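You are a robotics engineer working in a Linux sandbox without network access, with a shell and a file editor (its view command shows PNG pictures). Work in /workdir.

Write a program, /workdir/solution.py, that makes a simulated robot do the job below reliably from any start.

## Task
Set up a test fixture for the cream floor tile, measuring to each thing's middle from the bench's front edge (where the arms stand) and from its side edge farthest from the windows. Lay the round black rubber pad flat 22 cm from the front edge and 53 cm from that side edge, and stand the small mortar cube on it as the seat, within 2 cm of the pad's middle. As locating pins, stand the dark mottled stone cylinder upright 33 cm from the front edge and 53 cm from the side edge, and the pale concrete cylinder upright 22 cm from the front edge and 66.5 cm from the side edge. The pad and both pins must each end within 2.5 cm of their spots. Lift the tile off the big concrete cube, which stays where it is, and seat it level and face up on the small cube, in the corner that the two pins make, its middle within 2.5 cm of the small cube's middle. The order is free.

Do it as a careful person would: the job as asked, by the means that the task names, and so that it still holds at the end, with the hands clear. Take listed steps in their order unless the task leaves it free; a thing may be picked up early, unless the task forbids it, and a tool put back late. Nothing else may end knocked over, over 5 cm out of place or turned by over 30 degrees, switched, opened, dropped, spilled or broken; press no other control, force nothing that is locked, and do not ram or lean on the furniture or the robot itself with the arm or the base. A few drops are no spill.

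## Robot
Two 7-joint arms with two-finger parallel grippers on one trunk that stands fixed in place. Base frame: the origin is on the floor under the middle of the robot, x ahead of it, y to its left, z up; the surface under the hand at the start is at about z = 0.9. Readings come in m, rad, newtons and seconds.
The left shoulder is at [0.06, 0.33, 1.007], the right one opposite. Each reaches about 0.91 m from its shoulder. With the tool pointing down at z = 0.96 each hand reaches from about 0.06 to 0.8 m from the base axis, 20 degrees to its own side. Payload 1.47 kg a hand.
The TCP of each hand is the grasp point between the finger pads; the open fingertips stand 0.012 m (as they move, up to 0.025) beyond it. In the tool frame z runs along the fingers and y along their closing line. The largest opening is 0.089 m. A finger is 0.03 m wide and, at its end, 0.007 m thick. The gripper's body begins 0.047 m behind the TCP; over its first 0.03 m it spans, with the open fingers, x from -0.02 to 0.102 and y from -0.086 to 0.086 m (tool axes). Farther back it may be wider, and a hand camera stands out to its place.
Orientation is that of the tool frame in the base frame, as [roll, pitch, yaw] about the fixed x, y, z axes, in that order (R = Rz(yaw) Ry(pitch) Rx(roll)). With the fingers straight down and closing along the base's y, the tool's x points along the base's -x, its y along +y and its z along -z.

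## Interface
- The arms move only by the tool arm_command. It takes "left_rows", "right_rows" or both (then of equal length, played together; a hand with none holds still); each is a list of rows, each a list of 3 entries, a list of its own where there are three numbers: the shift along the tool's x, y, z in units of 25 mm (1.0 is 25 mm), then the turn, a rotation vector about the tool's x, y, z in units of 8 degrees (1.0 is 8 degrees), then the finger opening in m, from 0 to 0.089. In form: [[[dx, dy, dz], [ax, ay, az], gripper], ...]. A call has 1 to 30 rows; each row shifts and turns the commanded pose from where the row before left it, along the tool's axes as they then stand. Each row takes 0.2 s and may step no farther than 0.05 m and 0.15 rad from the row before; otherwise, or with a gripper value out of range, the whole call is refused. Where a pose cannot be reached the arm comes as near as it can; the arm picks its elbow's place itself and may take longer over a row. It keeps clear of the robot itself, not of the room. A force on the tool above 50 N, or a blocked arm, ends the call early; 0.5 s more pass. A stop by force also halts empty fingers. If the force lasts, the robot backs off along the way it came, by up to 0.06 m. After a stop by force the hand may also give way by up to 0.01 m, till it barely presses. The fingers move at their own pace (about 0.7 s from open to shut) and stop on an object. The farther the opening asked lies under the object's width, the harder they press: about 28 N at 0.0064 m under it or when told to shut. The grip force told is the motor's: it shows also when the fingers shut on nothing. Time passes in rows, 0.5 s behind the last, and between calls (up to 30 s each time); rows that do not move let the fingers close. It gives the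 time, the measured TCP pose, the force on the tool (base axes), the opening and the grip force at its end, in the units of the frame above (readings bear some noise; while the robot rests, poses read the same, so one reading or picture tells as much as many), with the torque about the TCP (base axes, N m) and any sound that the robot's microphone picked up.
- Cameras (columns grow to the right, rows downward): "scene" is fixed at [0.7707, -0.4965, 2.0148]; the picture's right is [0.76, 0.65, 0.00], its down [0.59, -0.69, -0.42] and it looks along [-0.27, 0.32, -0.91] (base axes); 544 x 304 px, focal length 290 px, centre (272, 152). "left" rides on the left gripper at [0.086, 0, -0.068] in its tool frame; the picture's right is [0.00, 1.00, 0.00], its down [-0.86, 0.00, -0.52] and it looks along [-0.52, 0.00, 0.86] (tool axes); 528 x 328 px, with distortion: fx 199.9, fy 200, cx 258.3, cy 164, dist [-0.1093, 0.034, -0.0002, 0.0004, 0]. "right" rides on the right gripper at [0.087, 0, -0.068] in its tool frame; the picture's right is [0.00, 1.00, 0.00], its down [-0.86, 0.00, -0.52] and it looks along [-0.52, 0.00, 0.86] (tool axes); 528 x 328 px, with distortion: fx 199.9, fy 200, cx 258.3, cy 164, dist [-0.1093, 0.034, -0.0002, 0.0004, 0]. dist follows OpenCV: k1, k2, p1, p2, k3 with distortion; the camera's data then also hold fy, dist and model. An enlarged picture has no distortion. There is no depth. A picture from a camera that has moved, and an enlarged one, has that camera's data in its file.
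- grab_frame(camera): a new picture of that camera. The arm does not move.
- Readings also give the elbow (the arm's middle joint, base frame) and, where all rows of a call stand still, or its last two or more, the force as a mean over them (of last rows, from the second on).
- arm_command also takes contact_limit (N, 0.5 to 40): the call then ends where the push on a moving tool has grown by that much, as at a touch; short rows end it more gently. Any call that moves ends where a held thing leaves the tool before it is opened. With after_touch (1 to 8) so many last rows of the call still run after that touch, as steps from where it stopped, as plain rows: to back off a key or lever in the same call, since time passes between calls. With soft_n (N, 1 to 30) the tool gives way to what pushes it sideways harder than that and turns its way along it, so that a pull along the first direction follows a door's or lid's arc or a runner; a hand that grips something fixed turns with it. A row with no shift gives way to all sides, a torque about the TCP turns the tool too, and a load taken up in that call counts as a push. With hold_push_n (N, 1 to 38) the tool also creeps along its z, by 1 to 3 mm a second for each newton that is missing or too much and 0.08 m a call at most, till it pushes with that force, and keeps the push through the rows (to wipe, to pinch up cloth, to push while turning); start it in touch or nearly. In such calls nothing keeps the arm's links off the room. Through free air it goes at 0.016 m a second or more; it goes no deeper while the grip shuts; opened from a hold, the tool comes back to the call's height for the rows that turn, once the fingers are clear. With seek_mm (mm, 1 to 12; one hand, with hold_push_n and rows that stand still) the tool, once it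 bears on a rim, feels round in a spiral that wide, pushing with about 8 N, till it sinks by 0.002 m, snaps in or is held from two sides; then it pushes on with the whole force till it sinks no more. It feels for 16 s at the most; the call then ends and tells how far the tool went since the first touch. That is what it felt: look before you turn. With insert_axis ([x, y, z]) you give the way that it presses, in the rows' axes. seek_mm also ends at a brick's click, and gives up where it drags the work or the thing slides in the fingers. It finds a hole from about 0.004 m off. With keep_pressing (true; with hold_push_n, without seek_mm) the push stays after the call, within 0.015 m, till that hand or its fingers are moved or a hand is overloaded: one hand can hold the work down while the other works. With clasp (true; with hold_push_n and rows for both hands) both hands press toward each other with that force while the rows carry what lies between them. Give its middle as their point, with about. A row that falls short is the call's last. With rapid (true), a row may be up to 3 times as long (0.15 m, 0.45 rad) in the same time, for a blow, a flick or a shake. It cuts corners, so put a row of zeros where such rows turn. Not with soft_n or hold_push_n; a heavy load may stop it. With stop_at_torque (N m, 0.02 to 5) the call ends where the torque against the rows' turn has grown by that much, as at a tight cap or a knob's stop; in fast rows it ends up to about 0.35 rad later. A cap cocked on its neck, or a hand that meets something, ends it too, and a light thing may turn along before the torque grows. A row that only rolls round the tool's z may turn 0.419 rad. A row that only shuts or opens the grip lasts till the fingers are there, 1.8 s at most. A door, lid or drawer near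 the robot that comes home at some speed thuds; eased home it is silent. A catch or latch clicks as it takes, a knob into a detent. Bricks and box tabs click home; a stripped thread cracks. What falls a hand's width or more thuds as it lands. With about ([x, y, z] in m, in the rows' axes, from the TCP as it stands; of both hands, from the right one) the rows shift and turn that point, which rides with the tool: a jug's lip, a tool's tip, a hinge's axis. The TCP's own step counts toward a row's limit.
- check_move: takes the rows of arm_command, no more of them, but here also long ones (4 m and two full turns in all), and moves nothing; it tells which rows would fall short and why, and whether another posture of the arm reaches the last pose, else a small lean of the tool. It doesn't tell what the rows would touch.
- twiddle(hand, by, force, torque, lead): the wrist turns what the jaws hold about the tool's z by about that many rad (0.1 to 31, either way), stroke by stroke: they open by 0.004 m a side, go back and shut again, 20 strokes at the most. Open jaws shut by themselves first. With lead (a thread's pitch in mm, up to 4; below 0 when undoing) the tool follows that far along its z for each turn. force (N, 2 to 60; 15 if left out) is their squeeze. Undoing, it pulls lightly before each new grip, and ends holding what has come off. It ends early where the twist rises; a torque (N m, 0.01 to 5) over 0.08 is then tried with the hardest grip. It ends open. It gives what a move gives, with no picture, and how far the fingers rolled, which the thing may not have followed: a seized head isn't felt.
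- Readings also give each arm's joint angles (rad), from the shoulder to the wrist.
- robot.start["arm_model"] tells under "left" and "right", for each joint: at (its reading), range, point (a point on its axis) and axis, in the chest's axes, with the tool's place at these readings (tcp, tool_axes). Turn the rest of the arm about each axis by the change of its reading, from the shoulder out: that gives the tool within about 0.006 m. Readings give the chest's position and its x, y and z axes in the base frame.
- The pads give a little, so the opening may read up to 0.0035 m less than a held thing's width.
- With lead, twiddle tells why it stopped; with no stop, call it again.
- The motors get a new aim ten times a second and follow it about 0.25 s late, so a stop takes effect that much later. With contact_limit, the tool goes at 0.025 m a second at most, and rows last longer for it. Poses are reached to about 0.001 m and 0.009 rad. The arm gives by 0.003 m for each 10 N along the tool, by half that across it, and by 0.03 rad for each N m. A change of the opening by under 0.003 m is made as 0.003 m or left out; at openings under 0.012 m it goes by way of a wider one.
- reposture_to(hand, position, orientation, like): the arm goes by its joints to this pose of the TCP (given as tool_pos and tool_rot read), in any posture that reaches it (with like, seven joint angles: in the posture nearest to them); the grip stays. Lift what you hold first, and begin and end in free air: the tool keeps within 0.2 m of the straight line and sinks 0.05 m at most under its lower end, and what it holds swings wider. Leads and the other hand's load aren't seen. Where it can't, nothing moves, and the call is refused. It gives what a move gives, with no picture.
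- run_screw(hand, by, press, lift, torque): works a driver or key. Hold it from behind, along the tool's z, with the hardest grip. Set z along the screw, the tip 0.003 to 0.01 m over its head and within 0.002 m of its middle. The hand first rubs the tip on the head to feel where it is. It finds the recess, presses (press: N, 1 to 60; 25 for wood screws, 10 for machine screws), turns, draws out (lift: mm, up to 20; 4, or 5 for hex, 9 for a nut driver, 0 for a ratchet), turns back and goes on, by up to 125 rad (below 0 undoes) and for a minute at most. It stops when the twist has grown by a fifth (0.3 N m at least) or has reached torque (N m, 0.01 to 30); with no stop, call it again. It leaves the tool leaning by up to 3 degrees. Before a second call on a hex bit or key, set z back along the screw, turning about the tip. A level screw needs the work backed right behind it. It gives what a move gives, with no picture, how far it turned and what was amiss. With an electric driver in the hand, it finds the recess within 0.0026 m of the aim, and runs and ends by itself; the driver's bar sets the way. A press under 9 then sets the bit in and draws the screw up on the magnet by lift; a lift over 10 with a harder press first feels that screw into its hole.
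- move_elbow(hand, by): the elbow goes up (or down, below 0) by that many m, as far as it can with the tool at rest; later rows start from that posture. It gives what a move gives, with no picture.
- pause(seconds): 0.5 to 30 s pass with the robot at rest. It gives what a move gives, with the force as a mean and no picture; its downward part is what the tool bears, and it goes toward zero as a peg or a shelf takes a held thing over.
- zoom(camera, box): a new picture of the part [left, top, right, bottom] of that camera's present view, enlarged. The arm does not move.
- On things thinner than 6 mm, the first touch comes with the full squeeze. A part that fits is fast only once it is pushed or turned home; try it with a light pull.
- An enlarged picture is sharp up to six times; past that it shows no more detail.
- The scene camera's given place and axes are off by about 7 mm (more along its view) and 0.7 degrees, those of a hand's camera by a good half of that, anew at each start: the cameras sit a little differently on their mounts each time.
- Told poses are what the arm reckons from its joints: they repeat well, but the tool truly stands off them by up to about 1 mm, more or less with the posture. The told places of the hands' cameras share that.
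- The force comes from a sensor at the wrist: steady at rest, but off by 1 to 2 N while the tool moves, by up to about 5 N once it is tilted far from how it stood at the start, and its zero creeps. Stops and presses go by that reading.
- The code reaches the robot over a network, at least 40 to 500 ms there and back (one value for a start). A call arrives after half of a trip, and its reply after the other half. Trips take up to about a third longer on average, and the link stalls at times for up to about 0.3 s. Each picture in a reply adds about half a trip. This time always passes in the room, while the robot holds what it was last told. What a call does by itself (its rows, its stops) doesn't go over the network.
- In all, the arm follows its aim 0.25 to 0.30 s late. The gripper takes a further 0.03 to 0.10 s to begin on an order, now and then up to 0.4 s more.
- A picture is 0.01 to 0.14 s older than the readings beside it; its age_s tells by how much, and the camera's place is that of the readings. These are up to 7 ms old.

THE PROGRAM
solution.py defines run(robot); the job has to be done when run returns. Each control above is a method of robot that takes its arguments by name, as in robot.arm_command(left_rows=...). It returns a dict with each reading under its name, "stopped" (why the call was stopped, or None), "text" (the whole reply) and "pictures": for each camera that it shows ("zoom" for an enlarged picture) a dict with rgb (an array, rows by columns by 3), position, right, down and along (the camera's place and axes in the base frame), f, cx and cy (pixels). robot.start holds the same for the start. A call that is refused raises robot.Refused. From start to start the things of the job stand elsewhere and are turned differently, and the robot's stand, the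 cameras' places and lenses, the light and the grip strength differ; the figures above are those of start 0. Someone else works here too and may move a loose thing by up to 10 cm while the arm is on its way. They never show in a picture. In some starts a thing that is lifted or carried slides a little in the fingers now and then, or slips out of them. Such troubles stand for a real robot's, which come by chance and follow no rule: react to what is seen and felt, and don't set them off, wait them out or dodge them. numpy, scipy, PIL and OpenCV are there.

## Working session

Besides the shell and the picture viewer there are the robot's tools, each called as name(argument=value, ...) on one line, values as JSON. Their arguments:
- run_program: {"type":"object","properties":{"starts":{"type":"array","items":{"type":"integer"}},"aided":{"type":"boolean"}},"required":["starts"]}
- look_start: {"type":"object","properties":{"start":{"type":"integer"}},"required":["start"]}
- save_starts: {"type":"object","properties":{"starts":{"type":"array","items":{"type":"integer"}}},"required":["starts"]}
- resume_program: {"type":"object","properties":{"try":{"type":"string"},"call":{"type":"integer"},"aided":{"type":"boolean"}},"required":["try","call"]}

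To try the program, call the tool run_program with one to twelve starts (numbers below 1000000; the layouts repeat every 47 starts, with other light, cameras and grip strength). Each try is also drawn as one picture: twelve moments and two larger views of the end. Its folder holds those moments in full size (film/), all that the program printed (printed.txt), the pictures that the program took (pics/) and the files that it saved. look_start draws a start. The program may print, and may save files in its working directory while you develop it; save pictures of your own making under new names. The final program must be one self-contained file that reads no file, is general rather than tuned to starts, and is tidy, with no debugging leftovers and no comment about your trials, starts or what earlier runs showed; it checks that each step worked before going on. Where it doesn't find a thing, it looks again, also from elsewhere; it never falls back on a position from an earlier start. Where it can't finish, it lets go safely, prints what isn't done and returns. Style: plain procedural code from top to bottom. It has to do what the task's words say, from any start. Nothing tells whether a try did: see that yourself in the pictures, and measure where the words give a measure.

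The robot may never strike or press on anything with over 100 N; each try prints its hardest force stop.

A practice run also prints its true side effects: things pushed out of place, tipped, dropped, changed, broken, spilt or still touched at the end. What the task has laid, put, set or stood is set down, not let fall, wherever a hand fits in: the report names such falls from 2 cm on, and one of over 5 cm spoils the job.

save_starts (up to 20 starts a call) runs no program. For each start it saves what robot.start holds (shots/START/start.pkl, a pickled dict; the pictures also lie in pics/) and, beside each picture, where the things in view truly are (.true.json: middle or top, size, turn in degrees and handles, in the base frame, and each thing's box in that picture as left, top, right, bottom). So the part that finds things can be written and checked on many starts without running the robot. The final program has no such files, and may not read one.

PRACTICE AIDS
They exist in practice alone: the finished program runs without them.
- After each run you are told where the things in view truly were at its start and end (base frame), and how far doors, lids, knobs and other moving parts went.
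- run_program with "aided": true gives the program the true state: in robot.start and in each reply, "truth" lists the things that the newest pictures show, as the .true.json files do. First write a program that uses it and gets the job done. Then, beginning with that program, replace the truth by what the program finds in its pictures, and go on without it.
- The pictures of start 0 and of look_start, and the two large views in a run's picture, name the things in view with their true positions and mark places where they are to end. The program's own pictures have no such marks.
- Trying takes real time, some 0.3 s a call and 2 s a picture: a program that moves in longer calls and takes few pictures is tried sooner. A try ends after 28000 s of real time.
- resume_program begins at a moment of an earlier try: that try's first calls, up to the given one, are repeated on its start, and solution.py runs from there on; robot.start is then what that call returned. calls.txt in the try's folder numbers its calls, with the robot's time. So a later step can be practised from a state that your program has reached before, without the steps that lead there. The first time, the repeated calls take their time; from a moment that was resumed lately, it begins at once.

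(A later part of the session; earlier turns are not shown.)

View /workdir/dev/g.png

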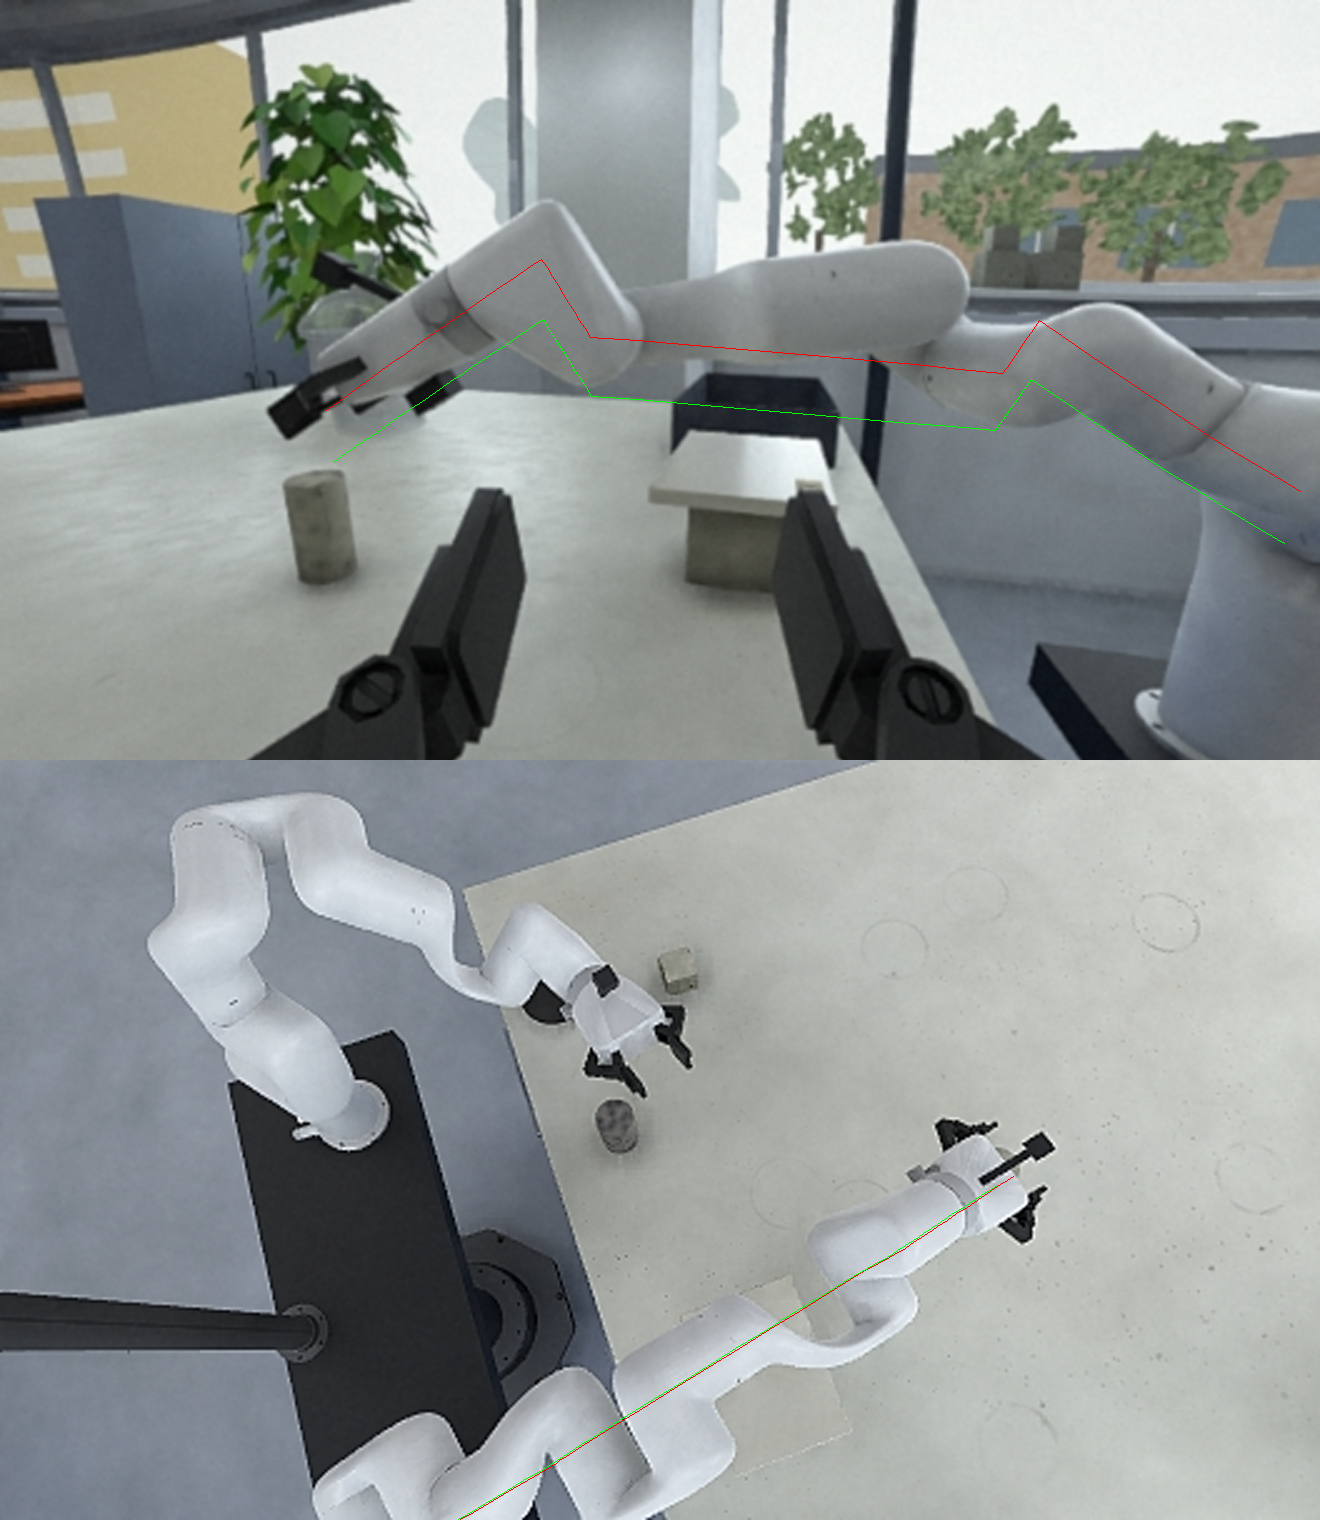

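```bash
cd /workdir; mkdir -p src; cat > src/a_head.py <<'E'
"""Sets up the tile's test fixture: rubber pad, mortar cube, two locating pins and the tile on its seat.

A pose is a pair (position, rotation matrix) in the base frame. Lengths are in m, angles in rad.
"""
import cv2
import numpy as np
from scipy.optimize import least_squares
from scipy.spatial.transform import Rotation

BENCH_Z = 0.9
UP = np.array([0.0, 0.0, 1.0])
HANDS = ("left", "right")
SIDE = {"left": 1.0, "right": -1.0}
OPEN = 0.089

# Half sizes along each thing's own axes. The block is the big concrete cube.
HALF = {
    "pad": np.array([0.052, 0.052, 0.0064]),
    "cube": np.array([0.025, 0.025, 0.025]),
    "stone pin": np.array([0.027, 0.027, 0.05]),
    "concrete pin": np.array([0.027, 0.027, 0.05]),
    "tile": np.array([0.1, 0.075, 0.007]),
    "block": np.array([0.05, 0.05, 0.05]),
}
PINS = ("stone pin", "concrete pin")
ROUND = ("pad",) + PINS

# Distances from the bench's front edge and from its left edge; the windows are on the right.
SPOTS = {"pad": (0.22, 0.53), "stone pin": (0.33, 0.53), "concrete pin": (0.22, 0.665)}

now = {}      # the robot's latest readings
bench = {}    # "corner": the front left corner, "heading": the direction away from the front edge
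things = {}   # name -> pose, as last seen


class Trouble(Exception):
    """A step did not work."""


# ---------------------------------------------------------------- geometry

def turn(yaw):
    return Rotation.from_euler("z", yaw).as_matrix()


def downward(yaw, lean=0.0):
    """Tool axes with the camera toward yaw and the fingers leaning from straight down toward yaw."""
    return Rotation.from_euler("xyz", [np.pi, -lean, yaw]).as_matrix()


def yaw_of(vector):
    return np.arctan2(vector[1], vector[0])


def wrap(angle, period=2 * np.pi):
    return (angle + period / 2) % period - period / 2


def apart(a, b):
    """The level distance of two points."""
    return np.hypot(a[0] - b[0], a[1] - b[1])


def backed(pose, distance):
    """The pose drawn back along the fingers."""
    return pose[0] - distance * pose[1][:, 2], pose[1]


def raised(pose, height):
    return pose[0] + height * UP, pose[1]


def on_bench(from_front, from_side, height=0.0):
    return bench["corner"] + turn(bench["heading"]) @ [from_front, -from_side, height]


def bench_distances(points):
    """How far points lie from the front edge and from the side edge."""
    return ((points - bench["corner"]) @ turn(bench["heading"]))[..., :2] * [1, -1]


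def in_between(poses, step, most_turn=0.12):
    """Poses in even steps along straight lines through the given ones, without the first."""
    path = []
    for (p, r), (q, s) in zip(poses, poses[1:]):
        twist = Rotation.from_matrix(r.T @ s).as_rotvec()
        count = int(max(np.linalg.norm(q - p) / step, np.linalg.norm(twist) / most_turn)) + 1
        parts = np.arange(1, count + 1)[:, None] / count
        path += zip(p + parts * (q - p), r @ Rotation.from_rotvec(parts * twist).as_matrix())
    return path


def distance_to(name, pose, points):
    """The distance of points from a thing's surface, below 0 inside it."""
    local = np.abs((points - pose[0]) @ pose[1])
    if name in ROUND:
        beyond = np.stack([np.hypot(local[..., 0], local[..., 1]), local[..., 2]], -1) - HALF[name][1:]
    else:
        beyond = local - HALF[name]
    return np.linalg.norm(np.maximum(beyond, 0), axis=-1) + np.minimum(beyond.max(-1), 0)


def surface_points(name):
    """Points on a thing's surface, in its own axes."""
    half = HALF[name]
    levels = np.linspace(-1, 1, int(half[2] / 0.015) + 2)
    if name in ROUND:
        ring = [(np.cos(a), np.sin(a)) for a in np.linspace(0, 2 * np.pi, 16, endpoint=False)]
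    else:
        ring = [(x, y) for x in np.linspace(-1, 1, int(half[0] / 0.012) + 1)
                for y in np.linspace(-1, 1, int(half[1] / 0.012) + 1)]
    return np.array([(x, y, z) for x, y in ring for z in levels]) * half


# ---------------------------------------------------------------- the arms' shape and reach

def shoulder(hand):
    return np.array(now["chest position"]) + now["arm_model"][hand]["point"][0]


def fingertip(opening):
    """How far the fingertips stand beyond the TCP."""
    return np.sqrt(0.055 ** 2 - (opening / 2 - 0.009) ** 2) - 0.030


def hand_balls(opening):
    """Balls (x, y, z, radius in the tool frame) that fill the hand."""
    tip, inner = fingertip(opening), opening / 2
    balls = [(0.086, 0, -0.072, 0.02), (0.06, 0, -0.1, 0.012), (-0.045, 0, -0.085, 0.02), (-0.045, 0, -0.11, 0.02)]
    balls += [(0, 0, z, 0.041) for z in (-0.14, -0.175, -0.21, -0.247)]
    for side in (-1, 1):
        balls += [(x, side * (inner + 0.005), tip - back, 0.006) for x in (-0.01, 0.01) for back in (0.006, 0.02)]
        balls += [(0, side * (inner + 0.012), tip - 0.038, 0.015), (0, side * (inner + 0.026), tip - 0.061, 0.017),
                  (0, side * (inner / 2 + 0.03), tip / 2 - 0.076, 0.017),
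                  (0, side * 0.018, -0.067, 0.02), (0, side * 0.018, -0.105, 0.035)]
    return np.array(balls)


def wrist_centres(hand, positions, rotations):
    """Where the wrist's joints meet: 0.247 m behind the TCP and 0.076 m off the tool's axis, toward the shoulder."""
    axes = rotations[:, :, 2]
    behind = positions - 0.247 * axes
    inward = shoulder(hand) - behind
    inward -= (inward * axes).sum(1, keepdims=True) * axes
    return behind + 0.076 * inward / np.linalg.norm(inward, axis=1, keepdims=True)


def spare_reach(hand, poses):
    """For each pose, how far the arm is from being stretched or folded."""
    positions, rotations = map(np.array, zip(*poses))
    span = np.linalg.norm(wrist_centres(hand, positions, rotations) - shoulder(hand), axis=1)
    return np.minimum(0.648 - span, span - 0.25)


def clearances(hand, poses, opening, skip=(), load=None):
    """For each pose, the least gap that hand, forearm and load (points in the tool frame) leave to the things."""
    positions, rotations = map(np.array, zip(*poses))
    balls = hand_balls(opening)
    centres = positions[:, None] + np.einsum("nij,mj->nmi", rotations, balls[:, :3])
    gaps = (centres[..., 2] - balls[:, 3] - BENCH_Z).min(1) + 0.012

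    wrists = wrist_centres(hand, positions, rotations)
    inward = shoulder(hand) - wrists
    span = np.linalg.norm(inward, axis=1, keepdims=True)
    inward /= span
    across = np.cross(inward, UP)
    across /= np.linalg.norm(across, axis=1, keepdims=True)
    bend = np.arccos(np.clip((span ** 2 + 0.351 ** 2 - 0.298 ** 2) / (2 * 0.351 * span), -1, 1))
    forearm = np.cos(bend) * inward + np.sin(bend) * np.cross(across, inward)
    arm = [wrists + offset * across for offset in (-0.05, 0, 0.05)]
    arm += [wrists + length * forearm for length in (0.06, 0.12, 0.18, 0.24, 0.3, 0.35)]
    centres = np.concatenate([centres, np.stack(arm, 1)], 1)
    radii = np.r_[balls[:, 3], [0.043] * 3, [0.033] * 4, [0.052] * 2]

    if load is not None:
        centres = np.concatenate([centres, positions[:, None] + np.einsum("nij,mj->nmi", rotations, load)], 1)
        radii = np.r_[radii, np.zeros(len(load))]
    for name, pose in things.items():
        if name not in skip:
            gaps = np.minimum(gaps, (distance_to(name, pose, centres) - radii).min(1))
    return gaps


# ---------------------------------------------------------------- moving

def note(reply):
    now.update(reply)
    return reply


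def tool(hand):
    return np.array(now[hand + "_tool_pos"]), Rotation.from_euler("xyz", now[hand + "_tool_rot"]).as_matrix()


def move(robot, hand, poses, opening, step=0.035, **options):
    """Moves the hand in straight lines through the poses. Gives the reason if it was stopped."""
    path = [tool(hand)] + in_between([tool(hand)] + list(poses), step)
    rows = [[(r.T @ (q - p) / 0.025).tolist(), (Rotation.from_matrix(r.T @ s).as_rotvec(degrees=True) / 8).tolist(), opening]
            for (p, r), (q, s) in zip(path, path[1:])]
    for first in range(0, len(rows), 30):
        if note(robot.arm_command(**{hand + "_rows": rows[first:first + 30]}, **options))["stopped"]:
            break
    DBG(hand, path[-1])
    return now["stopped"]


def set_fingers(robot, hand, opening):
    note(robot.arm_command(**{hand + "_rows": [[[0, 0, 0], [0, 0, 0], opening]] * 3}))
    DBG(hand, None)


def resting_force(robot, hand, seconds=0.5):
    return np.array(note(robot.pause(seconds=seconds))[hand + "_mean force"])


def reposture(robot, hand, pose, like):
    note(robot.reposture_to(hand=hand, position=pose[0].tolist(), like=list(like),
                            orientation=Rotation.from_matrix(pose[1]).as_euler("xyz").tolist()))
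    DBG(hand, pose)


def above_everything(pose):
    return np.r_[pose[0][:2], max(pose[0][2], BENCH_Z + 0.19)], pose[1]


def park_pose(hand):
    return np.array([0.28, SIDE[hand] * 0.6, BENCH_Z + 0.35]), downward(SIDE[hand] * 0.6)


def park(robot, hand):
    """Takes the empty hand up and out to its own side, with the arm in its plain posture."""
    if np.linalg.norm(tool(hand)[0] - park_pose(hand)[0]) < 0.02:
        return
    position, rotation = tool(hand)
    if position[2] < BENCH_Z + 0.22:
        inward = 0.03 * np.sign(shoulder(hand) - position)
        rise(robot, hand, BENCH_Z + 0.24)
    reposture(robot, hand, park_pose(hand), [0.9 * -1, -0.4, 0, 1.2, 0, 1.7, 0])
    if now[hand + "_opening"] < OPEN - 0.005:
        set_fingers(robot, hand, OPEN)


def rise(robot, hand, height):
    position, rotation = tool(hand)
    goal = np.r_[position[:2], height]
    while spare_reach(hand, [(goal, rotation)])[0] < 0.005 and apart(goal, shoulder(hand)) > 0.55:
        goal[:2] += 0.02 * (shoulder(hand) - goal)[:2]
    move(robot, hand, [(goal, rotation)], now[hand + "_opening"] if now[hand + "_opening"] < 0.085 else OPEN)


def travel(robot, hand, pose, opening=OPEN):
    """Takes the empty hand over everything to the pose, with the other hand out of the way."""
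    park(robot, HANDS[hand == "left"])
    if apart(tool(hand)[0], pose[0]) < 0.03:
        way = [pose]
    else:
        start, end = above_everything(tool(hand)), above_everything(pose)
        halfway = (start[0] + end[0]) / 2
        way = [start, end, pose]
        if abs(yaw_of(start[1][:, 0] + start[1][:, 2]) - yaw_of(end[1][:, 0] + end[1][:, 2])) > 2.5:
            way.insert(1, (halfway, downward(yaw_of(halfway - shoulder(hand)), 0.3)))
    if move(robot, hand, way, opening):
        raise Trouble("the %s hand was stopped on its way" % hand)
E
cat > src/c_act.py <<'E'


# ---------------------------------------------------------------- planning

def plan_way(hand, start, end, name, load, lift=0.018, heights=(0.0, 0.03, 0.06, 0.09, 0.12)):
    """Poses that take the load from start to just above end: low, short and well clear of the other things."""
    line = end[0] - start[0]
    across = np.cross(UP, line) / max(apart(start[0], end[0]), 1e-6)
    twist = Rotation.from_matrix(end[1] @ start[1].T).as_rotvec()
    best = None
    for extra in heights:
        first, last = raised(start, lift + extra), raised(end, lift + extra)
        for part in (0.25, 0.5, 0.75):
            for offset in (0, 0.03, -0.03, 0.06, -0.06, 0.1, -0.1, 0.15, -0.15):
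                middle = start[0] + part * line + offset * across
                middle[2] = max(first[0][2], last[0][2])
                way = [first, (middle, Rotation.from_rotvec(part * twist).as_matrix() @ start[1]), last]
                path = in_between([raised(start, lift)] + way + [raised(end, lift)], 0.015)
                gaps = clearances(hand, path, 0.0 if name == "pad" else 2 * HALF[name].min(), (name,), load)
                edge = bench_distances(middle).min() - HALF[name][0]
                if gaps.min() < 0.002 or edge < 0.01 or spare_reach(hand, path).min() < 0:
                    continue
                cost = 0.015 * len(path) + 2 * extra + 300 * (np.maximum(0.025 - gaps, 0) ** 2).sum()
                if best is None or cost < best[0]:
                    best = cost, way
    if best is None:
        raise Trouble("no free way for the " + name)
    return best[1]


def grip_pose(name, centre, yaw, lean):
    """The hand's pose on an upright pin or on the cube, or with shut fingers on the pad."""
    rotation = downward(yaw, lean)
    if name == "pad":
        return centre + (HALF["pad"][2] + 0.015 * np.sin(lean)) * UP - 0.025 * rotation[:, 2] + 0.015 * np.cos(lean) * np.sign(lean) * (turn(yaw)[:, 0]) * 0.5, rotation
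    if name == "cube":
        return centre + 0.009 * UP, rotation
    far = np.clip((lean - 0.75) / 0.25, 0, 1)
    return centre + (0.027 + 0.013 * far) * UP - 0.008 * far * turn(yaw)[:, 0], rotation


def best_grip(hand, name, centre, lean, yaws, opening):
    """The cost and pose of the best grip at one place, or None where none is in reach and clear."""
    outward = yaw_of(centre - shoulder(hand))
    yaws = [yaw for yaw in yaws if abs(wrap(yaw - outward)) < 1.9 - 0.8 * lean]
    if not yaws:
        return None
    grips = [grip_pose(name, centre, yaw, lean) for yaw in yaws]
    paths = [pose for grip in grips for pose in [raised(grip, 0.02)] + [backed(grip, d) for d in (0, 0.03, 0.06, 0.09, 0.12)]]
    reach = spare_reach(hand, paths).reshape(len(grips), -1).min(1)
    gaps = clearances(hand, paths, opening, (name, "pad") if name == "cube" else (name,)).reshape(len(grips), -1).min(1)
    costs = 0.1 * np.abs(wrap(np.array(yaws) - outward)) + 40 * np.maximum(0.025 - gaps, 0) + 20 * np.maximum(0.025 - reach, 0)
    costs[(reach < 0.001) | (gaps < 0.003)] = np.inf
    return None if np.isinf(costs.min()) else (costs.min(), grips[costs.argmin()])


def plan_grips(name, goal, hands=HANDS):
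    """The hand, its pose on the thing and its pose at the goal; None where no one grip serves both places."""
    centre, rotation = things[name]
    any_yaw = np.radians(np.arange(-180, 180, 10))
    take_yaws = put_yaws = any_yaw
    if name == "cube":
        take_yaws = yaw_of(rotation[:, 0]) + np.arange(4) * np.pi / 2
    best = None
    for hand in hands:
        for lean in np.radians(np.arange(0, 66, 5)):
            take = best_grip(hand, name, centre, lean, take_yaws, 0.0 if name == "pad" else OPEN)
            put = take and best_grip(hand, name, goal, lean, put_yaws, 0.0 if name == "pad" else 0.072)
            if put:
                cost = take[0] + put[0] + lean + 0.3 * (apart(centre, shoulder(hand)) + apart(goal, shoulder(hand)))
                if best is None or cost < best[0]:
                    best = cost, hand, take[1], put[1]
    return best and best[1:]


def free_spot(name):
    """A place near the arms where the thing can stand for a while, away from the things and their spots."""
    taken = [pose[0] for other, pose in things.items() if other != name] + [on_bench(*spot) for spot in SPOTS.values()]
    spots = [on_bench(u, v, HALF[name][2]) for u in np.arange(0.06, 0.45, 0.03) for v in np.arange(0.1, 1.0, 0.03)]
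    spots = [spot for spot in spots if min(apart(spot, shoulder(hand)) for hand in HANDS) < 0.76]
    costs = [apart(spot, things[name][0]) + 2 * min(apart(spot, shoulder(hand)) for hand in HANDS)
             + 20 * max(0.17 - min(apart(spot, other) for other in taken), 0) for spot in spots]
    for index in np.argsort(costs)[:30]:
        if plan_grips(name, spots[index]):
            return spots[index]
    raise Trouble("no free place for the " + name)


# ---------------------------------------------------------------- the steps

def approach(robot, name, goal):
    """Brings a hand in front of the thing, looking until the thing is where the plan has it."""
    hands = HANDS
    for _ in range(5):
        plan = plan_grips(name, goal, hands) or plan_grips(name, goal)
        if plan is None:
            return None
        hand, take, put = plan
        hands = (hand,)
        planned = things[name][0]
        travel(robot, hand, backed(take, 0.12))
        if not look(robot, hand, name):
            search(robot, name)
        elif np.linalg.norm(things[name][0] - planned) < 0.02:
            return plan_grips(name, goal, hands)
    raise Trouble("could not get a steady view of the " + name)


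def carry(robot, hand, name, take, put, unloaded):
    """Lifts what the fingers hold, takes it along a free way and checks that it is still there."""
    centre, rotation = things[name]
    load = (centre + surface_points(name) @ rotation.T - take[0]) @ take[1]
    way = plan_way(hand, take, put, name, load)
    width = now[hand + "_opening"]
    move(robot, hand, way[:1], 0.0, step=0.008)
    weight = (unloaded - resting_force(robot, hand))[2]
    print("weight", name, weight)
    TRUE(name)
    if now[hand + "_opening"] < width - 0.006 or weight < 1.2:
        return False
    stopped = move(robot, hand, way[1:], 0.0, step=0.018)
    TRUE(name)
    return not stopped and now[hand + "_opening"] > width - 0.006


def move_upright(robot, name, goal):
    """Takes a pin or the cube from above and stands it with its middle at the goal."""
    plan = approach(robot, name, goal)
    if plan is None:
        goal = free_spot(name)
        plan = approach(robot, name, goal)
    if plan is None:
        raise Trouble("no grip on the " + name)
    hand, take, put = plan
    print("plan", name, hand, take[0], put[0], "lean", np.degrees(np.arccos(-take[1][2, 2])).round(), np.degrees([yaw_of(take[1][:, 0]), yaw_of(put[1][:, 0])]).round())
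    move(robot, hand, [backed(take, 0.12), backed(take, 0.06)], OPEN)
    touched = move(robot, hand, [take], OPEN, step=0.005, contact_limit=5)
    unloaded = resting_force(robot, hand)
    held = False
    if not touched:
        set_fingers(robot, hand, 0.0)
        held = abs(now[hand + "_opening"] - 2 * HALF[name][0]) < 0.005 and carry(robot, hand, name, take, put, unloaded)
    if held:
        move(robot, hand, [raised(put, 0.016)], 0.0, step=0.005, contact_limit=4)
        if not now["stopped"]:
            move(robot, hand, [raised(put, -0.008)], 0.0, step=0.002, contact_limit=4)
        TRUE(name)
        things[name] = goal, things[name][1]
    set_fingers(robot, hand, 0.072 if held else OPEN)
    move(robot, hand, [backed(tool(hand), 0.12)], 0.072 if held else OPEN, step=0.02)
    if not look(robot, hand, name):
        search(robot, name)


def slide_pad(robot, goal):
    """The pad is wider than the jaws: the shut fingers press on its middle and draw it along the bench."""
    plan = approach(robot, "pad", goal)
    if plan is None:
        raise Trouble("the pad is out of reach")
    hand, take, put = plan
    if spare_reach(hand, [(put[0], take[1])])[0] > 0.02:
        put = take[0] + goal - things["pad"][0], take[1]
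    print("plan pad", hand, take[0], put[0], "lean", np.degrees(np.arccos(-take[1][2, 2])).round(), np.degrees([yaw_of(take[1][:, 0]), yaw_of(put[1][:, 0])]).round())
    load = (things["pad"][0] + surface_points("pad") - take[0]) @ take[1]
    way = plan_way(hand, take, put, "pad", load, lift=0.0, heights=(0.0,))
    move(robot, hand, [backed(take, 0.12)], 0.0)
    move(robot, hand, [raised(take, 0.012)], 0.0, step=0.02)
    if move(robot, hand, [raised(take, -0.006)], 0.0, step=0.002, contact_limit=5):
        for position, rotation in [tool(hand)] + way[1:]:
            move(robot, hand, [(np.r_[position[:2], tool(hand)[0][2]], rotation)], 0.0, step=0.008, hold_push_n=12)
            TRUE("pad")
        things["pad"] = goal, things["pad"][1]
    move(robot, hand, [raised(tool(hand), 0.02)], 0.0, step=0.01)
    move(robot, hand, [backed(tool(hand), 0.1)], 0.0)
    set_fingers(robot, hand, OPEN)
    if not look(robot, hand, "pad"):
        search(robot, "pad")


def edge_grip(centre, heading, slant=0.22, depth=0.08):
    """The left hand's pose on the tile's left edge: level fingers, aimed at its middle, the camera toward the robot."""
    along = turn(heading + slant) @ [0, -1, 0]
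    return centre - depth * along, np.column_stack([np.cross(-UP, along), -UP, along])


def seat_tile(robot):
    hand = "left"
    travel(robot, hand, (things["tile"][0] + [-0.04, 0.1, 0.13], downward(-1.0, 0.5)))
    look(robot, hand, "tile")
    heading = bench["heading"] + wrap(yaw_of(things["tile"][1][:, 1]) - bench["heading"], np.pi)
    take = edge_grip(things["tile"][0], heading, depth=0.083)
    goal = things["cube"][0] + (HALF["cube"][2] + HALF["tile"][2]) * UP
    put = edge_grip(goal, bench["heading"], depth=0.083)
    front = backed(take, 0.07)
    print("tile clear", clearances(hand, [front, take, put, backed(put, 0.07)], 0.036, ("tile", "block")))
    reposture(robot, hand, raised(front, 0.13), [0.7, 0.6, 0.1, 1.6, 2.3, 0.8, 2.0])
    move(robot, hand, [front], 0.036)
    look(robot, hand, "tile")
    touched = move(robot, hand, [take], 0.036, step=0.005, contact_limit=5)
    unloaded = resting_force(robot, hand)
    set_fingers(robot, hand, 0.0)
    held = carry(robot, hand, "tile", take, put, unloaded)
    if held:
        resting_force(robot, hand, 1.5)
        look(robot, "scene", "tile")
        move(robot, hand, [raised(put, 0.018)], 0.0, step=0.005)
        move(robot, hand, [raised(put, -0.008)], 0.0, step=0.002, contact_limit=6)
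        for _ in range(6):
            borne = (unloaded - resting_force(robot, hand, 1.0))[2]
            print("borne", borne)
            TRUE("tile")
            if borne < 1.0:
                break
            move(robot, hand, [raised(tool(hand), -0.002)], 0.0)
    set_fingers(robot, hand, 0.032)
    resting_force(robot, hand, 1.0)
    move(robot, hand, [backed(tool(hand), 0.07)], 0.032, step=0.008)
    look(robot, hand, "tile")
    park(robot, hand)
    search(robot, "tile")


def run(robot):
    note(robot.start)
    INIT(robot)
    for hand in HANDS:
        park(robot, hand)
    search(robot, "pad")
    for name in ("stone pin", "pad", "cube", "tile", "concrete pin"):
        for _ in range(4):
            if name == "cube":
                goal = things["pad"][0] + (HALF["pad"][2] + HALF["cube"][2]) * UP
            elif name == "tile":
                goal = things["cube"][0] + (HALF["cube"][2] + HALF["tile"][2]) * UP
            else:
                goal = on_bench(*SPOTS[name], HALF[name][2])
            error = np.linalg.norm(things[name][0] - goal)
            print("== %s error %.4f" % (name, error))
            if error < 0.008 or abs(things[name][1][2, 2]) < 0.9:
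                break
            if name == "pad":
                slide_pad(robot, goal)
            elif name == "tile":
                if things["tile"][0][2] > 0.96:
                    seat_tile(robot)
            else:
                move_upright(robot, name, goal)
    for hand in HANDS:
        park(robot, hand)
    search(robot, "pad")
E
cat > src/b_aided.py <<'E'


import pickle
np.set_printoptions(precision=4, suppress=True, linewidth=200)
NAMES = {"capping pad": "pad", "mortar cube": "cube", "rock core": "stone pin", "drilled concrete core": "concrete pin", "floor tile": "tile", "concrete cube": "block"}
LOG = []
def truth():
    return {NAMES[t["name"]]: t for t in now.get("truth", []) if t["name"] in NAMES}
def tpose(t):
    return np.array(t["centre"]), turn(np.radians(t["yaw"])) @ Rotation.from_euler("y", t["tilt"], degrees=True).as_matrix()
def DBG(hand, goal):
    p, r = tool(hand)
    e = "" if goal is None else "err %s %.1f" % ((1000 * (p - goal[0])).round(), np.degrees(Rotation.from_matrix(r @ goal[1].T).magnitude()))
    odd = [l for l in now["text"].split("\n") if "reach" in l or "sound" in l or "heard" in l]
    print("   t%.1f" % now["t"], hand, p, e, "F", now[hand + "_wrist_force"], "o", now[hand + "_opening"], now[hand + "_grasp_force"], (now["stopped"] or "")[:90], odd or "")
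    for n, t in truth().items():
        if n in LAST and n != CUR[0] and np.linalg.norm(np.array(t["centre"]) - LAST[n]) > 0.004: print("   MOVED", n, LAST[n], t["centre"], t["tilt"])
        LAST[n] = np.array(t["centre"])
LAST = {}; CUR = [None]
def TRUE(name):
    t = truth().get(name)
    print("      true", name, t and (t["centre"], t["yaw"], t["tilt"]))
def INIT(robot):
    top = [t for t in now["truth"] if t["name"] == "far bench top"]
    if top: c = top[0]["top"]; c = [c[0] - 0.865, c[1] + 0.865]
    else:
        b = truth()["tile"]["centre"]; c = [np.round((truth()["pad"]["centre"][0] - 0.095 - 0.27) / 0.05) * 0.05 + 0.27, np.round((b[1] + 0.87 - 0.38) / 0.05) * 0.05 + 0.38]
    bench.update(corner=np.r_[c, BENCH_Z], heading=0.0)
    for n, t in truth().items(): things[n] = tpose(t)
    if "block" not in things: things["block"] = things["tile"][0] - 0.057 * UP, things["tile"][1]
def look(robot, hand, name):
    r = note(robot.grab_frame(camera=hand))
    LOG.append(dict(now, name=name, camera=hand, bench=dict(bench)))
    pickle.dump(LOG, open("log.pkl", "wb"))
    for n, t in truth().items(): things[n] = tpose(t)
    TRUE(name)
    return name in truth()
def search(robot, name):
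    return look(robot, "scene", name)
E
cat src/a_head.py src/b_aided.py src/c_act.py > solution.py; python3 -c "import ast;ast.parse(open('solution.py').read())"
```

```text
(no output)
```

run_program(starts=[1], aided=true)

```text
start 1: the program crashed; ended at 58 s after 31 calls; force stops 0; side effects: none; picture: runs/006_start1/film.png
truly, at the start (base frame, m): capping pad middle [0.48, 0.268, 0.906], turned 159.0 degrees; far bench top top [1.235, -0.385, 0.9], turned -90.0 degrees; mortar cube middle [0.667, 0.211, 0.925], turned 1.0 degrees; rock core middle [0.554, 0.135, 0.95], turned -166.0 degrees; drilled concrete core middle [0.876, -0.023, 0.95], turned 159.0 degrees; floor tile middle [0.572, -0.39, 1.007], turned -90.0 degrees; concrete cube middle [0.572, -0.39, 0.95], turned -90.0 degrees
truly, at the end (base frame, m): capping pad middle [0.48, 0.268, 0.906], turned 159.0 degrees; mortar cube middle [0.667, 0.211, 0.925], turned 1.0 degrees; rock core middle [0.7, -0.05, 0.95], turned 175.0 degrees; drilled concrete core middle [0.876, -0.023, 0.95], turned 159.0 degrees; floor tile middle [0.572, -0.39, 1.007], turned -90.0 degrees; far bench front first drawer middle [0.56, 0.165, 0.769], slid to 0.0 (shut 0.0, open 0.38)
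truly, parts that move: far bench front first drawer slides from 0 (shut) to 380 (open) mm: 0 at the start, 0 to 0 on the way, 0 at the end; far bench front second drawer slides from 0 (shut) to 380 (open) mm: 0 at the start, 0 to 0 on the way, 0 at the end
lean 20.0 [40. 20.]
   t28.5 right [0.6344 0.1047 1.0338] err [-1. -0.  0.] 0.2 F [0.1, -0.1, 0.5] o 0.0889 0.0  
   t31.8 right [0.6514 0.1174 0.9762] err [ 0. -1. -1.] 0.4 F [0.2, -0.2, 0.2] o 0.0889 0.0  
   t34.6 right [0.6514 0.1174 0.9763]  F [0.3, -0.3, 0.2] o 0.0536 28.0  
   t36.2 right [0.6504 0.1188 0.9943] err [-1.  1. -1.] 0.2 F [0.3, -0.1, -6.1] o 0.0536 27.5  
   MOVED stone pin [0.651 0.118 0.95 ] [0.65, 0.119, 0.968] 0
weight stone pin 6.22
      true stone pin ([0.651, 0.119, 0.968], -166.0, 1)
   t40.3 right [ 0.6998 -0.05    0.9962] err [-0.  0.  1.] 0.3 F [0.2, -0.3, -5.7] o 0.0536 27.8  
   MOVED stone pin [0.65  0.119 0.968] [0.7, -0.05, 0.97] 0
      true stone pin ([0.7, -0.05, 0.97], 175.0, 0)
   t41.2 right [ 0.7004 -0.0504  0.9934] err [ 0. -0.  0.] 0.5 F [0.0, 0.0, -6.1] o 0.0536 28.1  
   t44.2 right [ 0.7    -0.05    0.9764] err [-0.  0.  7.] 0.4 F [0.2, -0.2, -4.4] o 0.0536 27.5 stopped in row 12 (right hand): the force on the tool changed by as much as was asked; the 
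   MOVED stone pin [ 0.7   -0.05   0.967] [0.7, -0.05, 0.95] 0
      true stone pin ([0.7, -0.05, 0.95], 174.0, 0)
   t45.8 right [ 0.6994 -0.05    0.9765]  F [0.0, -0.2, -0.1] o 0.0715 0.0  
   t47.7 right [ 0.6612 -0.0644  1.089 ] err [ 0. -0. -0.] 0.1 F [0.0, 0.4, -0.3] o 0.0715 0.1  
      true stone pin ([0.7, -0.05, 0.95], 175.0, 0)
== stone pin error 0.0000
== pad error 0.3365
   t49.2 right [ 0.6616 -0.065   1.1397] err [ 0. -1. -0.] 0.0 F [-0.2, -0.2, 0.0] o 0.0715 0.1  
   t52.0 right [ 0.2809 -0.6002  1.2497] err [ 1. -0. -0.] 0.2 F [0.1, 0.0, 0.0] o 0.0715 0.0  
   t54.3 right [ 0.2801 -0.6001  1.2497]  F [0.1, -0.1, -0.1] o 0.0884 0.1  
   t57.8 left [0.4745 0.2683 1.0588] err [-0. -1.  1.] 0.3 F [0.1, 0.2, 0.1] o 0.0889 0.0  
      true pad ([0.48, 0.268, 0.906], 159.0, 0)
plan pad left [0.4852 0.2671 0.9386] [ 0.5952 -0.0509  0.939 ] lean 5.0 [-10. -10.]
Traceback (most recent call last):
  File "solution.py", line 544, in run
    slide_pad(robot, goal)
    ~~~~~~~~~^^^^^^^^^^^^^
  File "solution.py", line 467, in slide_pad
    way = plan_way(hand, take, put, "pad", load, lift=0.0, heights=(0.0,))
  File "solution.py", line 329, in plan_way
    raise Trouble("no free way for the " + name)
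<run_path>.Trouble: no free way for the pad
```

```bash
cd /workdir; D=$(ls -d runs/* | tail -1); cat $D/printed.txt | cut -c1-170 | head -70
```

```text
   t3.4 left [0.2798 0.6004 1.25  ] err [-0.  0.  0.] 0.3 F [0.2, -0.1, 0.0] o 0.0889 0.0  
   t6.8 right [ 0.2801 -0.6004  1.2498] err [ 0. -0. -0.] 0.2 F [0.1, 0.0, -0.2] o 0.0889 0.1  
      true pad ([0.48, 0.268, 0.906], 159.0, 0)
== stone pin error 0.2357
   t12.8 right [0.5308 0.1146 1.0907] err [ 1. -0. -2.] 0.4 F [0.5, -0.1, 0.0] o 0.0889 0.0  
      true stone pin ([0.554, 0.135, 0.95], -166.0, 0)
plan stone pin right [0.554 0.135 0.977] [ 0.7   -0.05   0.977] lean 15.0 [40. 20.]
   t14.4 right [0.5422 0.1256 1.0356] err [0. 1. 1.] 0.2 F [0.3, 0.1, 0.4] o 0.0889 0.1  
   MOVED stone pin [0.554 0.135 0.95 ] [0.613, 0.124, 0.95] 0
   t17.7 right [0.5546 0.1352 0.976 ] err [ 1.  0. -1.] 0.2 F [-0.1, -0.2, 0.0] o 0.0889 0.0  
   MOVED stone pin [0.613 0.124 0.95 ] [0.651, 0.118, 0.95] 0
   t20.7 right [0.5546 0.1352 0.9763]  F [0.0, -0.2, 0.0] o 0.0 23.2  
   t22.6 right [0.5546 0.1352 0.9763]  F [0.0, -0.1, 0.1] o 0.0889 0.2  
   t24.7 right [0.5293 0.1161 1.0917] err [-2.  1. -1.] 0.0 F [0.1, 0.2, -0.1] o 0.0889 0.0  
      true stone pin ([0.651, 0.118, 0.95], -165.0, 0)
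== stone pin error 0.1750
   t26.9 right [0.6207 0.0908 1.0901] err [ 1. -1.  0.] 0.3 F [0.2, -0.1, 0.0] o 0.0889 0.0  
      true stone pin ([0.651, 0.118, 0.95], -165.0, 0)
plan stone pin right [0.651 0.118 0.977] [ 0.7   -0.05   0.977] lean 20.0 [40. 20.]
   t28.5 right [0.6344 0.1047 1.0338] err [-1. -0.  0.] 0.2 F [0.1, -0.1, 0.5] o 0.0889 0.0  
   t31.8 right [0.6514 0.1174 0.9762] err [ 0. -1. -1.] 0.4 F [0.2, -0.2, 0.2] o 0.0889 0.0  
   t34.6 right [0.6514 0.1174 0.9763]  F [0.3, -0.3, 0.2] o 0.0536 28.0  
   t36.2 right [0.6504 0.1188 0.9943] err [-1.  1. -1.] 0.2 F [0.3, -0.1, -6.1] o 0.0536 27.5  
   MOVED stone pin [0.651 0.118 0.95 ] [0.65, 0.119, 0.968] 0
weight stone pin 6.22
      true stone pin ([0.651, 0.119, 0.968], -166.0, 1)
   t40.3 right [ 0.6998 -0.05    0.9962] err [-0.  0.  1.] 0.3 F [0.2, -0.3, -5.7] o 0.0536 27.8  
   MOVED stone pin [0.65  0.119 0.968] [0.7, -0.05, 0.97] 0
      true stone pin ([0.7, -0.05, 0.97], 175.0, 0)
   t41.2 right [ 0.7004 -0.0504  0.9934] err [ 0. -0.  0.] 0.5 F [0.0, 0.0, -6.1] o 0.0536 28.1  
   t44.2 right [ 0.7    -0.05    0.9764] err [-0.  0.  7.] 0.4 F [0.2, -0.2, -4.4] o 0.0536 27.5 stopped in row 12 (right hand): the force on the tool changed by as much 
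   MOVED stone pin [ 0.7   -0.05   0.967] [0.7, -0.05, 0.95] 0
      true stone pin ([0.7, -0.05, 0.95], 174.0, 0)
   t45.8 right [ 0.6994 -0.05    0.9765]  F [0.0, -0.2, -0.1] o 0.0715 0.0  
   t47.7 right [ 0.6612 -0.0644  1.089 ] err [ 0. -0. -0.] 0.1 F [0.0, 0.4, -0.3] o 0.0715 0.1  
      true stone pin ([0.7, -0.05, 0.95], 175.0, 0)
== stone pin error 0.0000
== pad error 0.3365
   t49.2 right [ 0.6616 -0.065   1.1397] err [ 0. -1. -0.] 0.0 F [-0.2, -0.2, 0.0] o 0.0715 0.1  
   t52.0 right [ 0.2809 -0.6002  1.2497] err [ 1. -0. -0.] 0.2 F [0.1, 0.0, 0.0] o 0.0715 0.0  
   t54.3 right [ 0.2801 -0.6001  1.2497]  F [0.1, -0.1, -0.1] o 0.0884 0.1  
   t57.8 left [0.4745 0.2683 1.0588] err [-0. -1.  1.] 0.3 F [0.1, 0.2, 0.1] o 0.0889 0.0  
      true pad ([0.48, 0.268, 0.906], 159.0, 0)
plan pad left [0.4852 0.2671 0.9386] [ 0.5952 -0.0509  0.939 ] lean 5.0 [-10. -10.]
Traceback (most recent call last):
  File "solution.py", line 544, in run
    slide_pad(robot, goal)
    ~~~~~~~~~^^^^^^^^^^^^^
  File "solution.py", line 467, in slide_pad
    way = plan_way(hand, take, put, "pad", load, lift=0.0, heights=(0.0,))
  File "solution.py", line 329, in plan_way
    raise Trouble("no free way for the " + name)
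<run_path>.Trouble: no free way for the pad
```

```bash
cd /workdir; python3 - <<'E'
import re
s=open('src/c_act.py').read()
a=s.index('def best_grip'); b=s.index('def free_spot')
s=s[:a]+'''def grip_costs(hand, name, centre, lean, yaws, opening):
    """How awkward the grip is at each yaw; infinite where it is out of reach or the hand would touch something."""
    paths = []
    for yaw in yaws:
        grip = grip_pose(name, centre, yaw, lean)
        paths += [raised(grip, 0.02)] + [backed(grip, distance) for distance in (0, 0.03, 0.06, 0.09, 0.12)]
    reach = spare_reach(hand, paths).reshape(len(yaws), -1).min(1)
    twist = np.abs(wrap(yaws - yaw_of(centre - shoulder(hand))))
    costs = np.where((reach > 0.001) & (twist < 1.9 - 0.8 * lean), 0.1 * twist + 20 * np.maximum(0.025 - reach, 0), np.inf)
    if np.isfinite(costs).any():
        gaps = clearances(hand, paths, opening, (name, "pad") if name == "cube" else (name,)).reshape(len(yaws), -1).min(1)
        costs += np.where(gaps > 0.003, 40 * np.maximum(0.025 - gaps, 0), np.inf)
    return costs


def plan_grips(name, goal, hands=HANDS):
    """The hand, its pose on the thing and its pose at the goal; None where no one grip serves both places."""
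    centre, rotation = things[name]
    take_yaws = put_yaws = np.radians(np.arange(-120, 121, 10))
    if name == "cube":
        take_yaws = wrap(yaw_of(rotation[:, 0]) + np.arange(4) * np.pi / 2)
    best = None
    for hand in hands:
        for lean in np.radians(np.arange(0, 66, 5)):
            take = grip_costs(hand, name, centre, lean, take_yaws, 0.0 if name == "pad" else OPEN)
            if np.isinf(take.min()) or (best and take.min() + lean > best[0]):
                continue
            put = grip_costs(hand, name, goal, lean, put_yaws, 0.0 if name == "pad" else 0.072)
            costs = take[:, None] + put + (1.0 if name == "pad" else 0.02) * np.abs(take_yaws[:, None] - put_yaws)
            cost = costs.min() + lean + 0.5 * (apart(centre, shoulder(hand)) + apart(goal, shoulder(hand)))
            if np.isfinite(cost) and (best is None or cost < best[0]):
                i, j = np.unravel_index(costs.argmin(), costs.shape)
                best = cost, hand, grip_pose(name, centre, take_yaws[i], lean), grip_pose(name, goal, put_yaws[j], lean)
    return best and best[1:]


'''+s[b:]
a=s.index('def approach'); b=s.index('def carry')
s=s[:a]+'''def approach(robot, name, goal):
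    """Brings a hand up to the thing in two stages, and starts over if the thing is not where the plan has it."""
    hands = HANDS
    for _ in range(5):
        plan = plan_grips(name, goal, hands) or plan_grips(name, goal)
        if plan is None:
            return None
        hand, take, put = plan
        hands = (hand,)
        travel(robot, hand, backed(take, 0.12))
        for distance in (0.12, 0.06):
            planned = things[name][0]
            if distance < 0.12:
                move(robot, hand, [backed(take, 0.12), backed(take, distance)], OPEN, step=0.02)
            seen = look(robot, hand, name)
            shift = things[name][0] - planned
            if not seen or np.linalg.norm(shift) > distance / 6:
                break
            take = take[0] + shift, take[1]
        else:
            return hand, take, put
        move(robot, hand, [backed(take, 0.12)], OPEN)
        if not look(robot, hand, name):
            search(robot, name)
    raise Trouble("could not get a steady view of the " + name)


'''+s[b:]
s=s.replace('''    move(robot, hand, [backed(take, 0.12), backed(take, 0.06)], OPEN)
''','''    move(robot, hand, [backed(take, 0.06)], OPEN)
    CUR[0] = name
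''')
s=s.replace('''    if spare_reach(hand, [(put[0], take[1])])[0] > 0.02:
        put = take[0] + goal - things["pad"][0], take[1]
''','''    CUR[0] = "pad"
''')
s=s.replace('''    move(robot, hand, [backed(take, 0.12)], 0.0)
''','''    set_fingers(robot, hand, 0.0)
''')
s=s.replace('''    set_fingers(robot, hand, 0.0)
    held = carry(robot, hand, "tile"''','''    set_fingers(robot, hand, 0.0)
    CUR[0] = "tile"
    held = carry(robot, hand, "tile"''')
s=s.replace('''            print("== %s error %.4f" % (name, error))
''','''            print("== %s error %.4f" % (name, error))
            CUR[0] = None
''')
open('src/c_act.py','w').write(s)
E
cat src/a_head.py src/b_aided.py src/c_act.py > solution.py; python3 -c "import ast;ast.parse(open('solution.py').read())"
```

```text
(no output)
```

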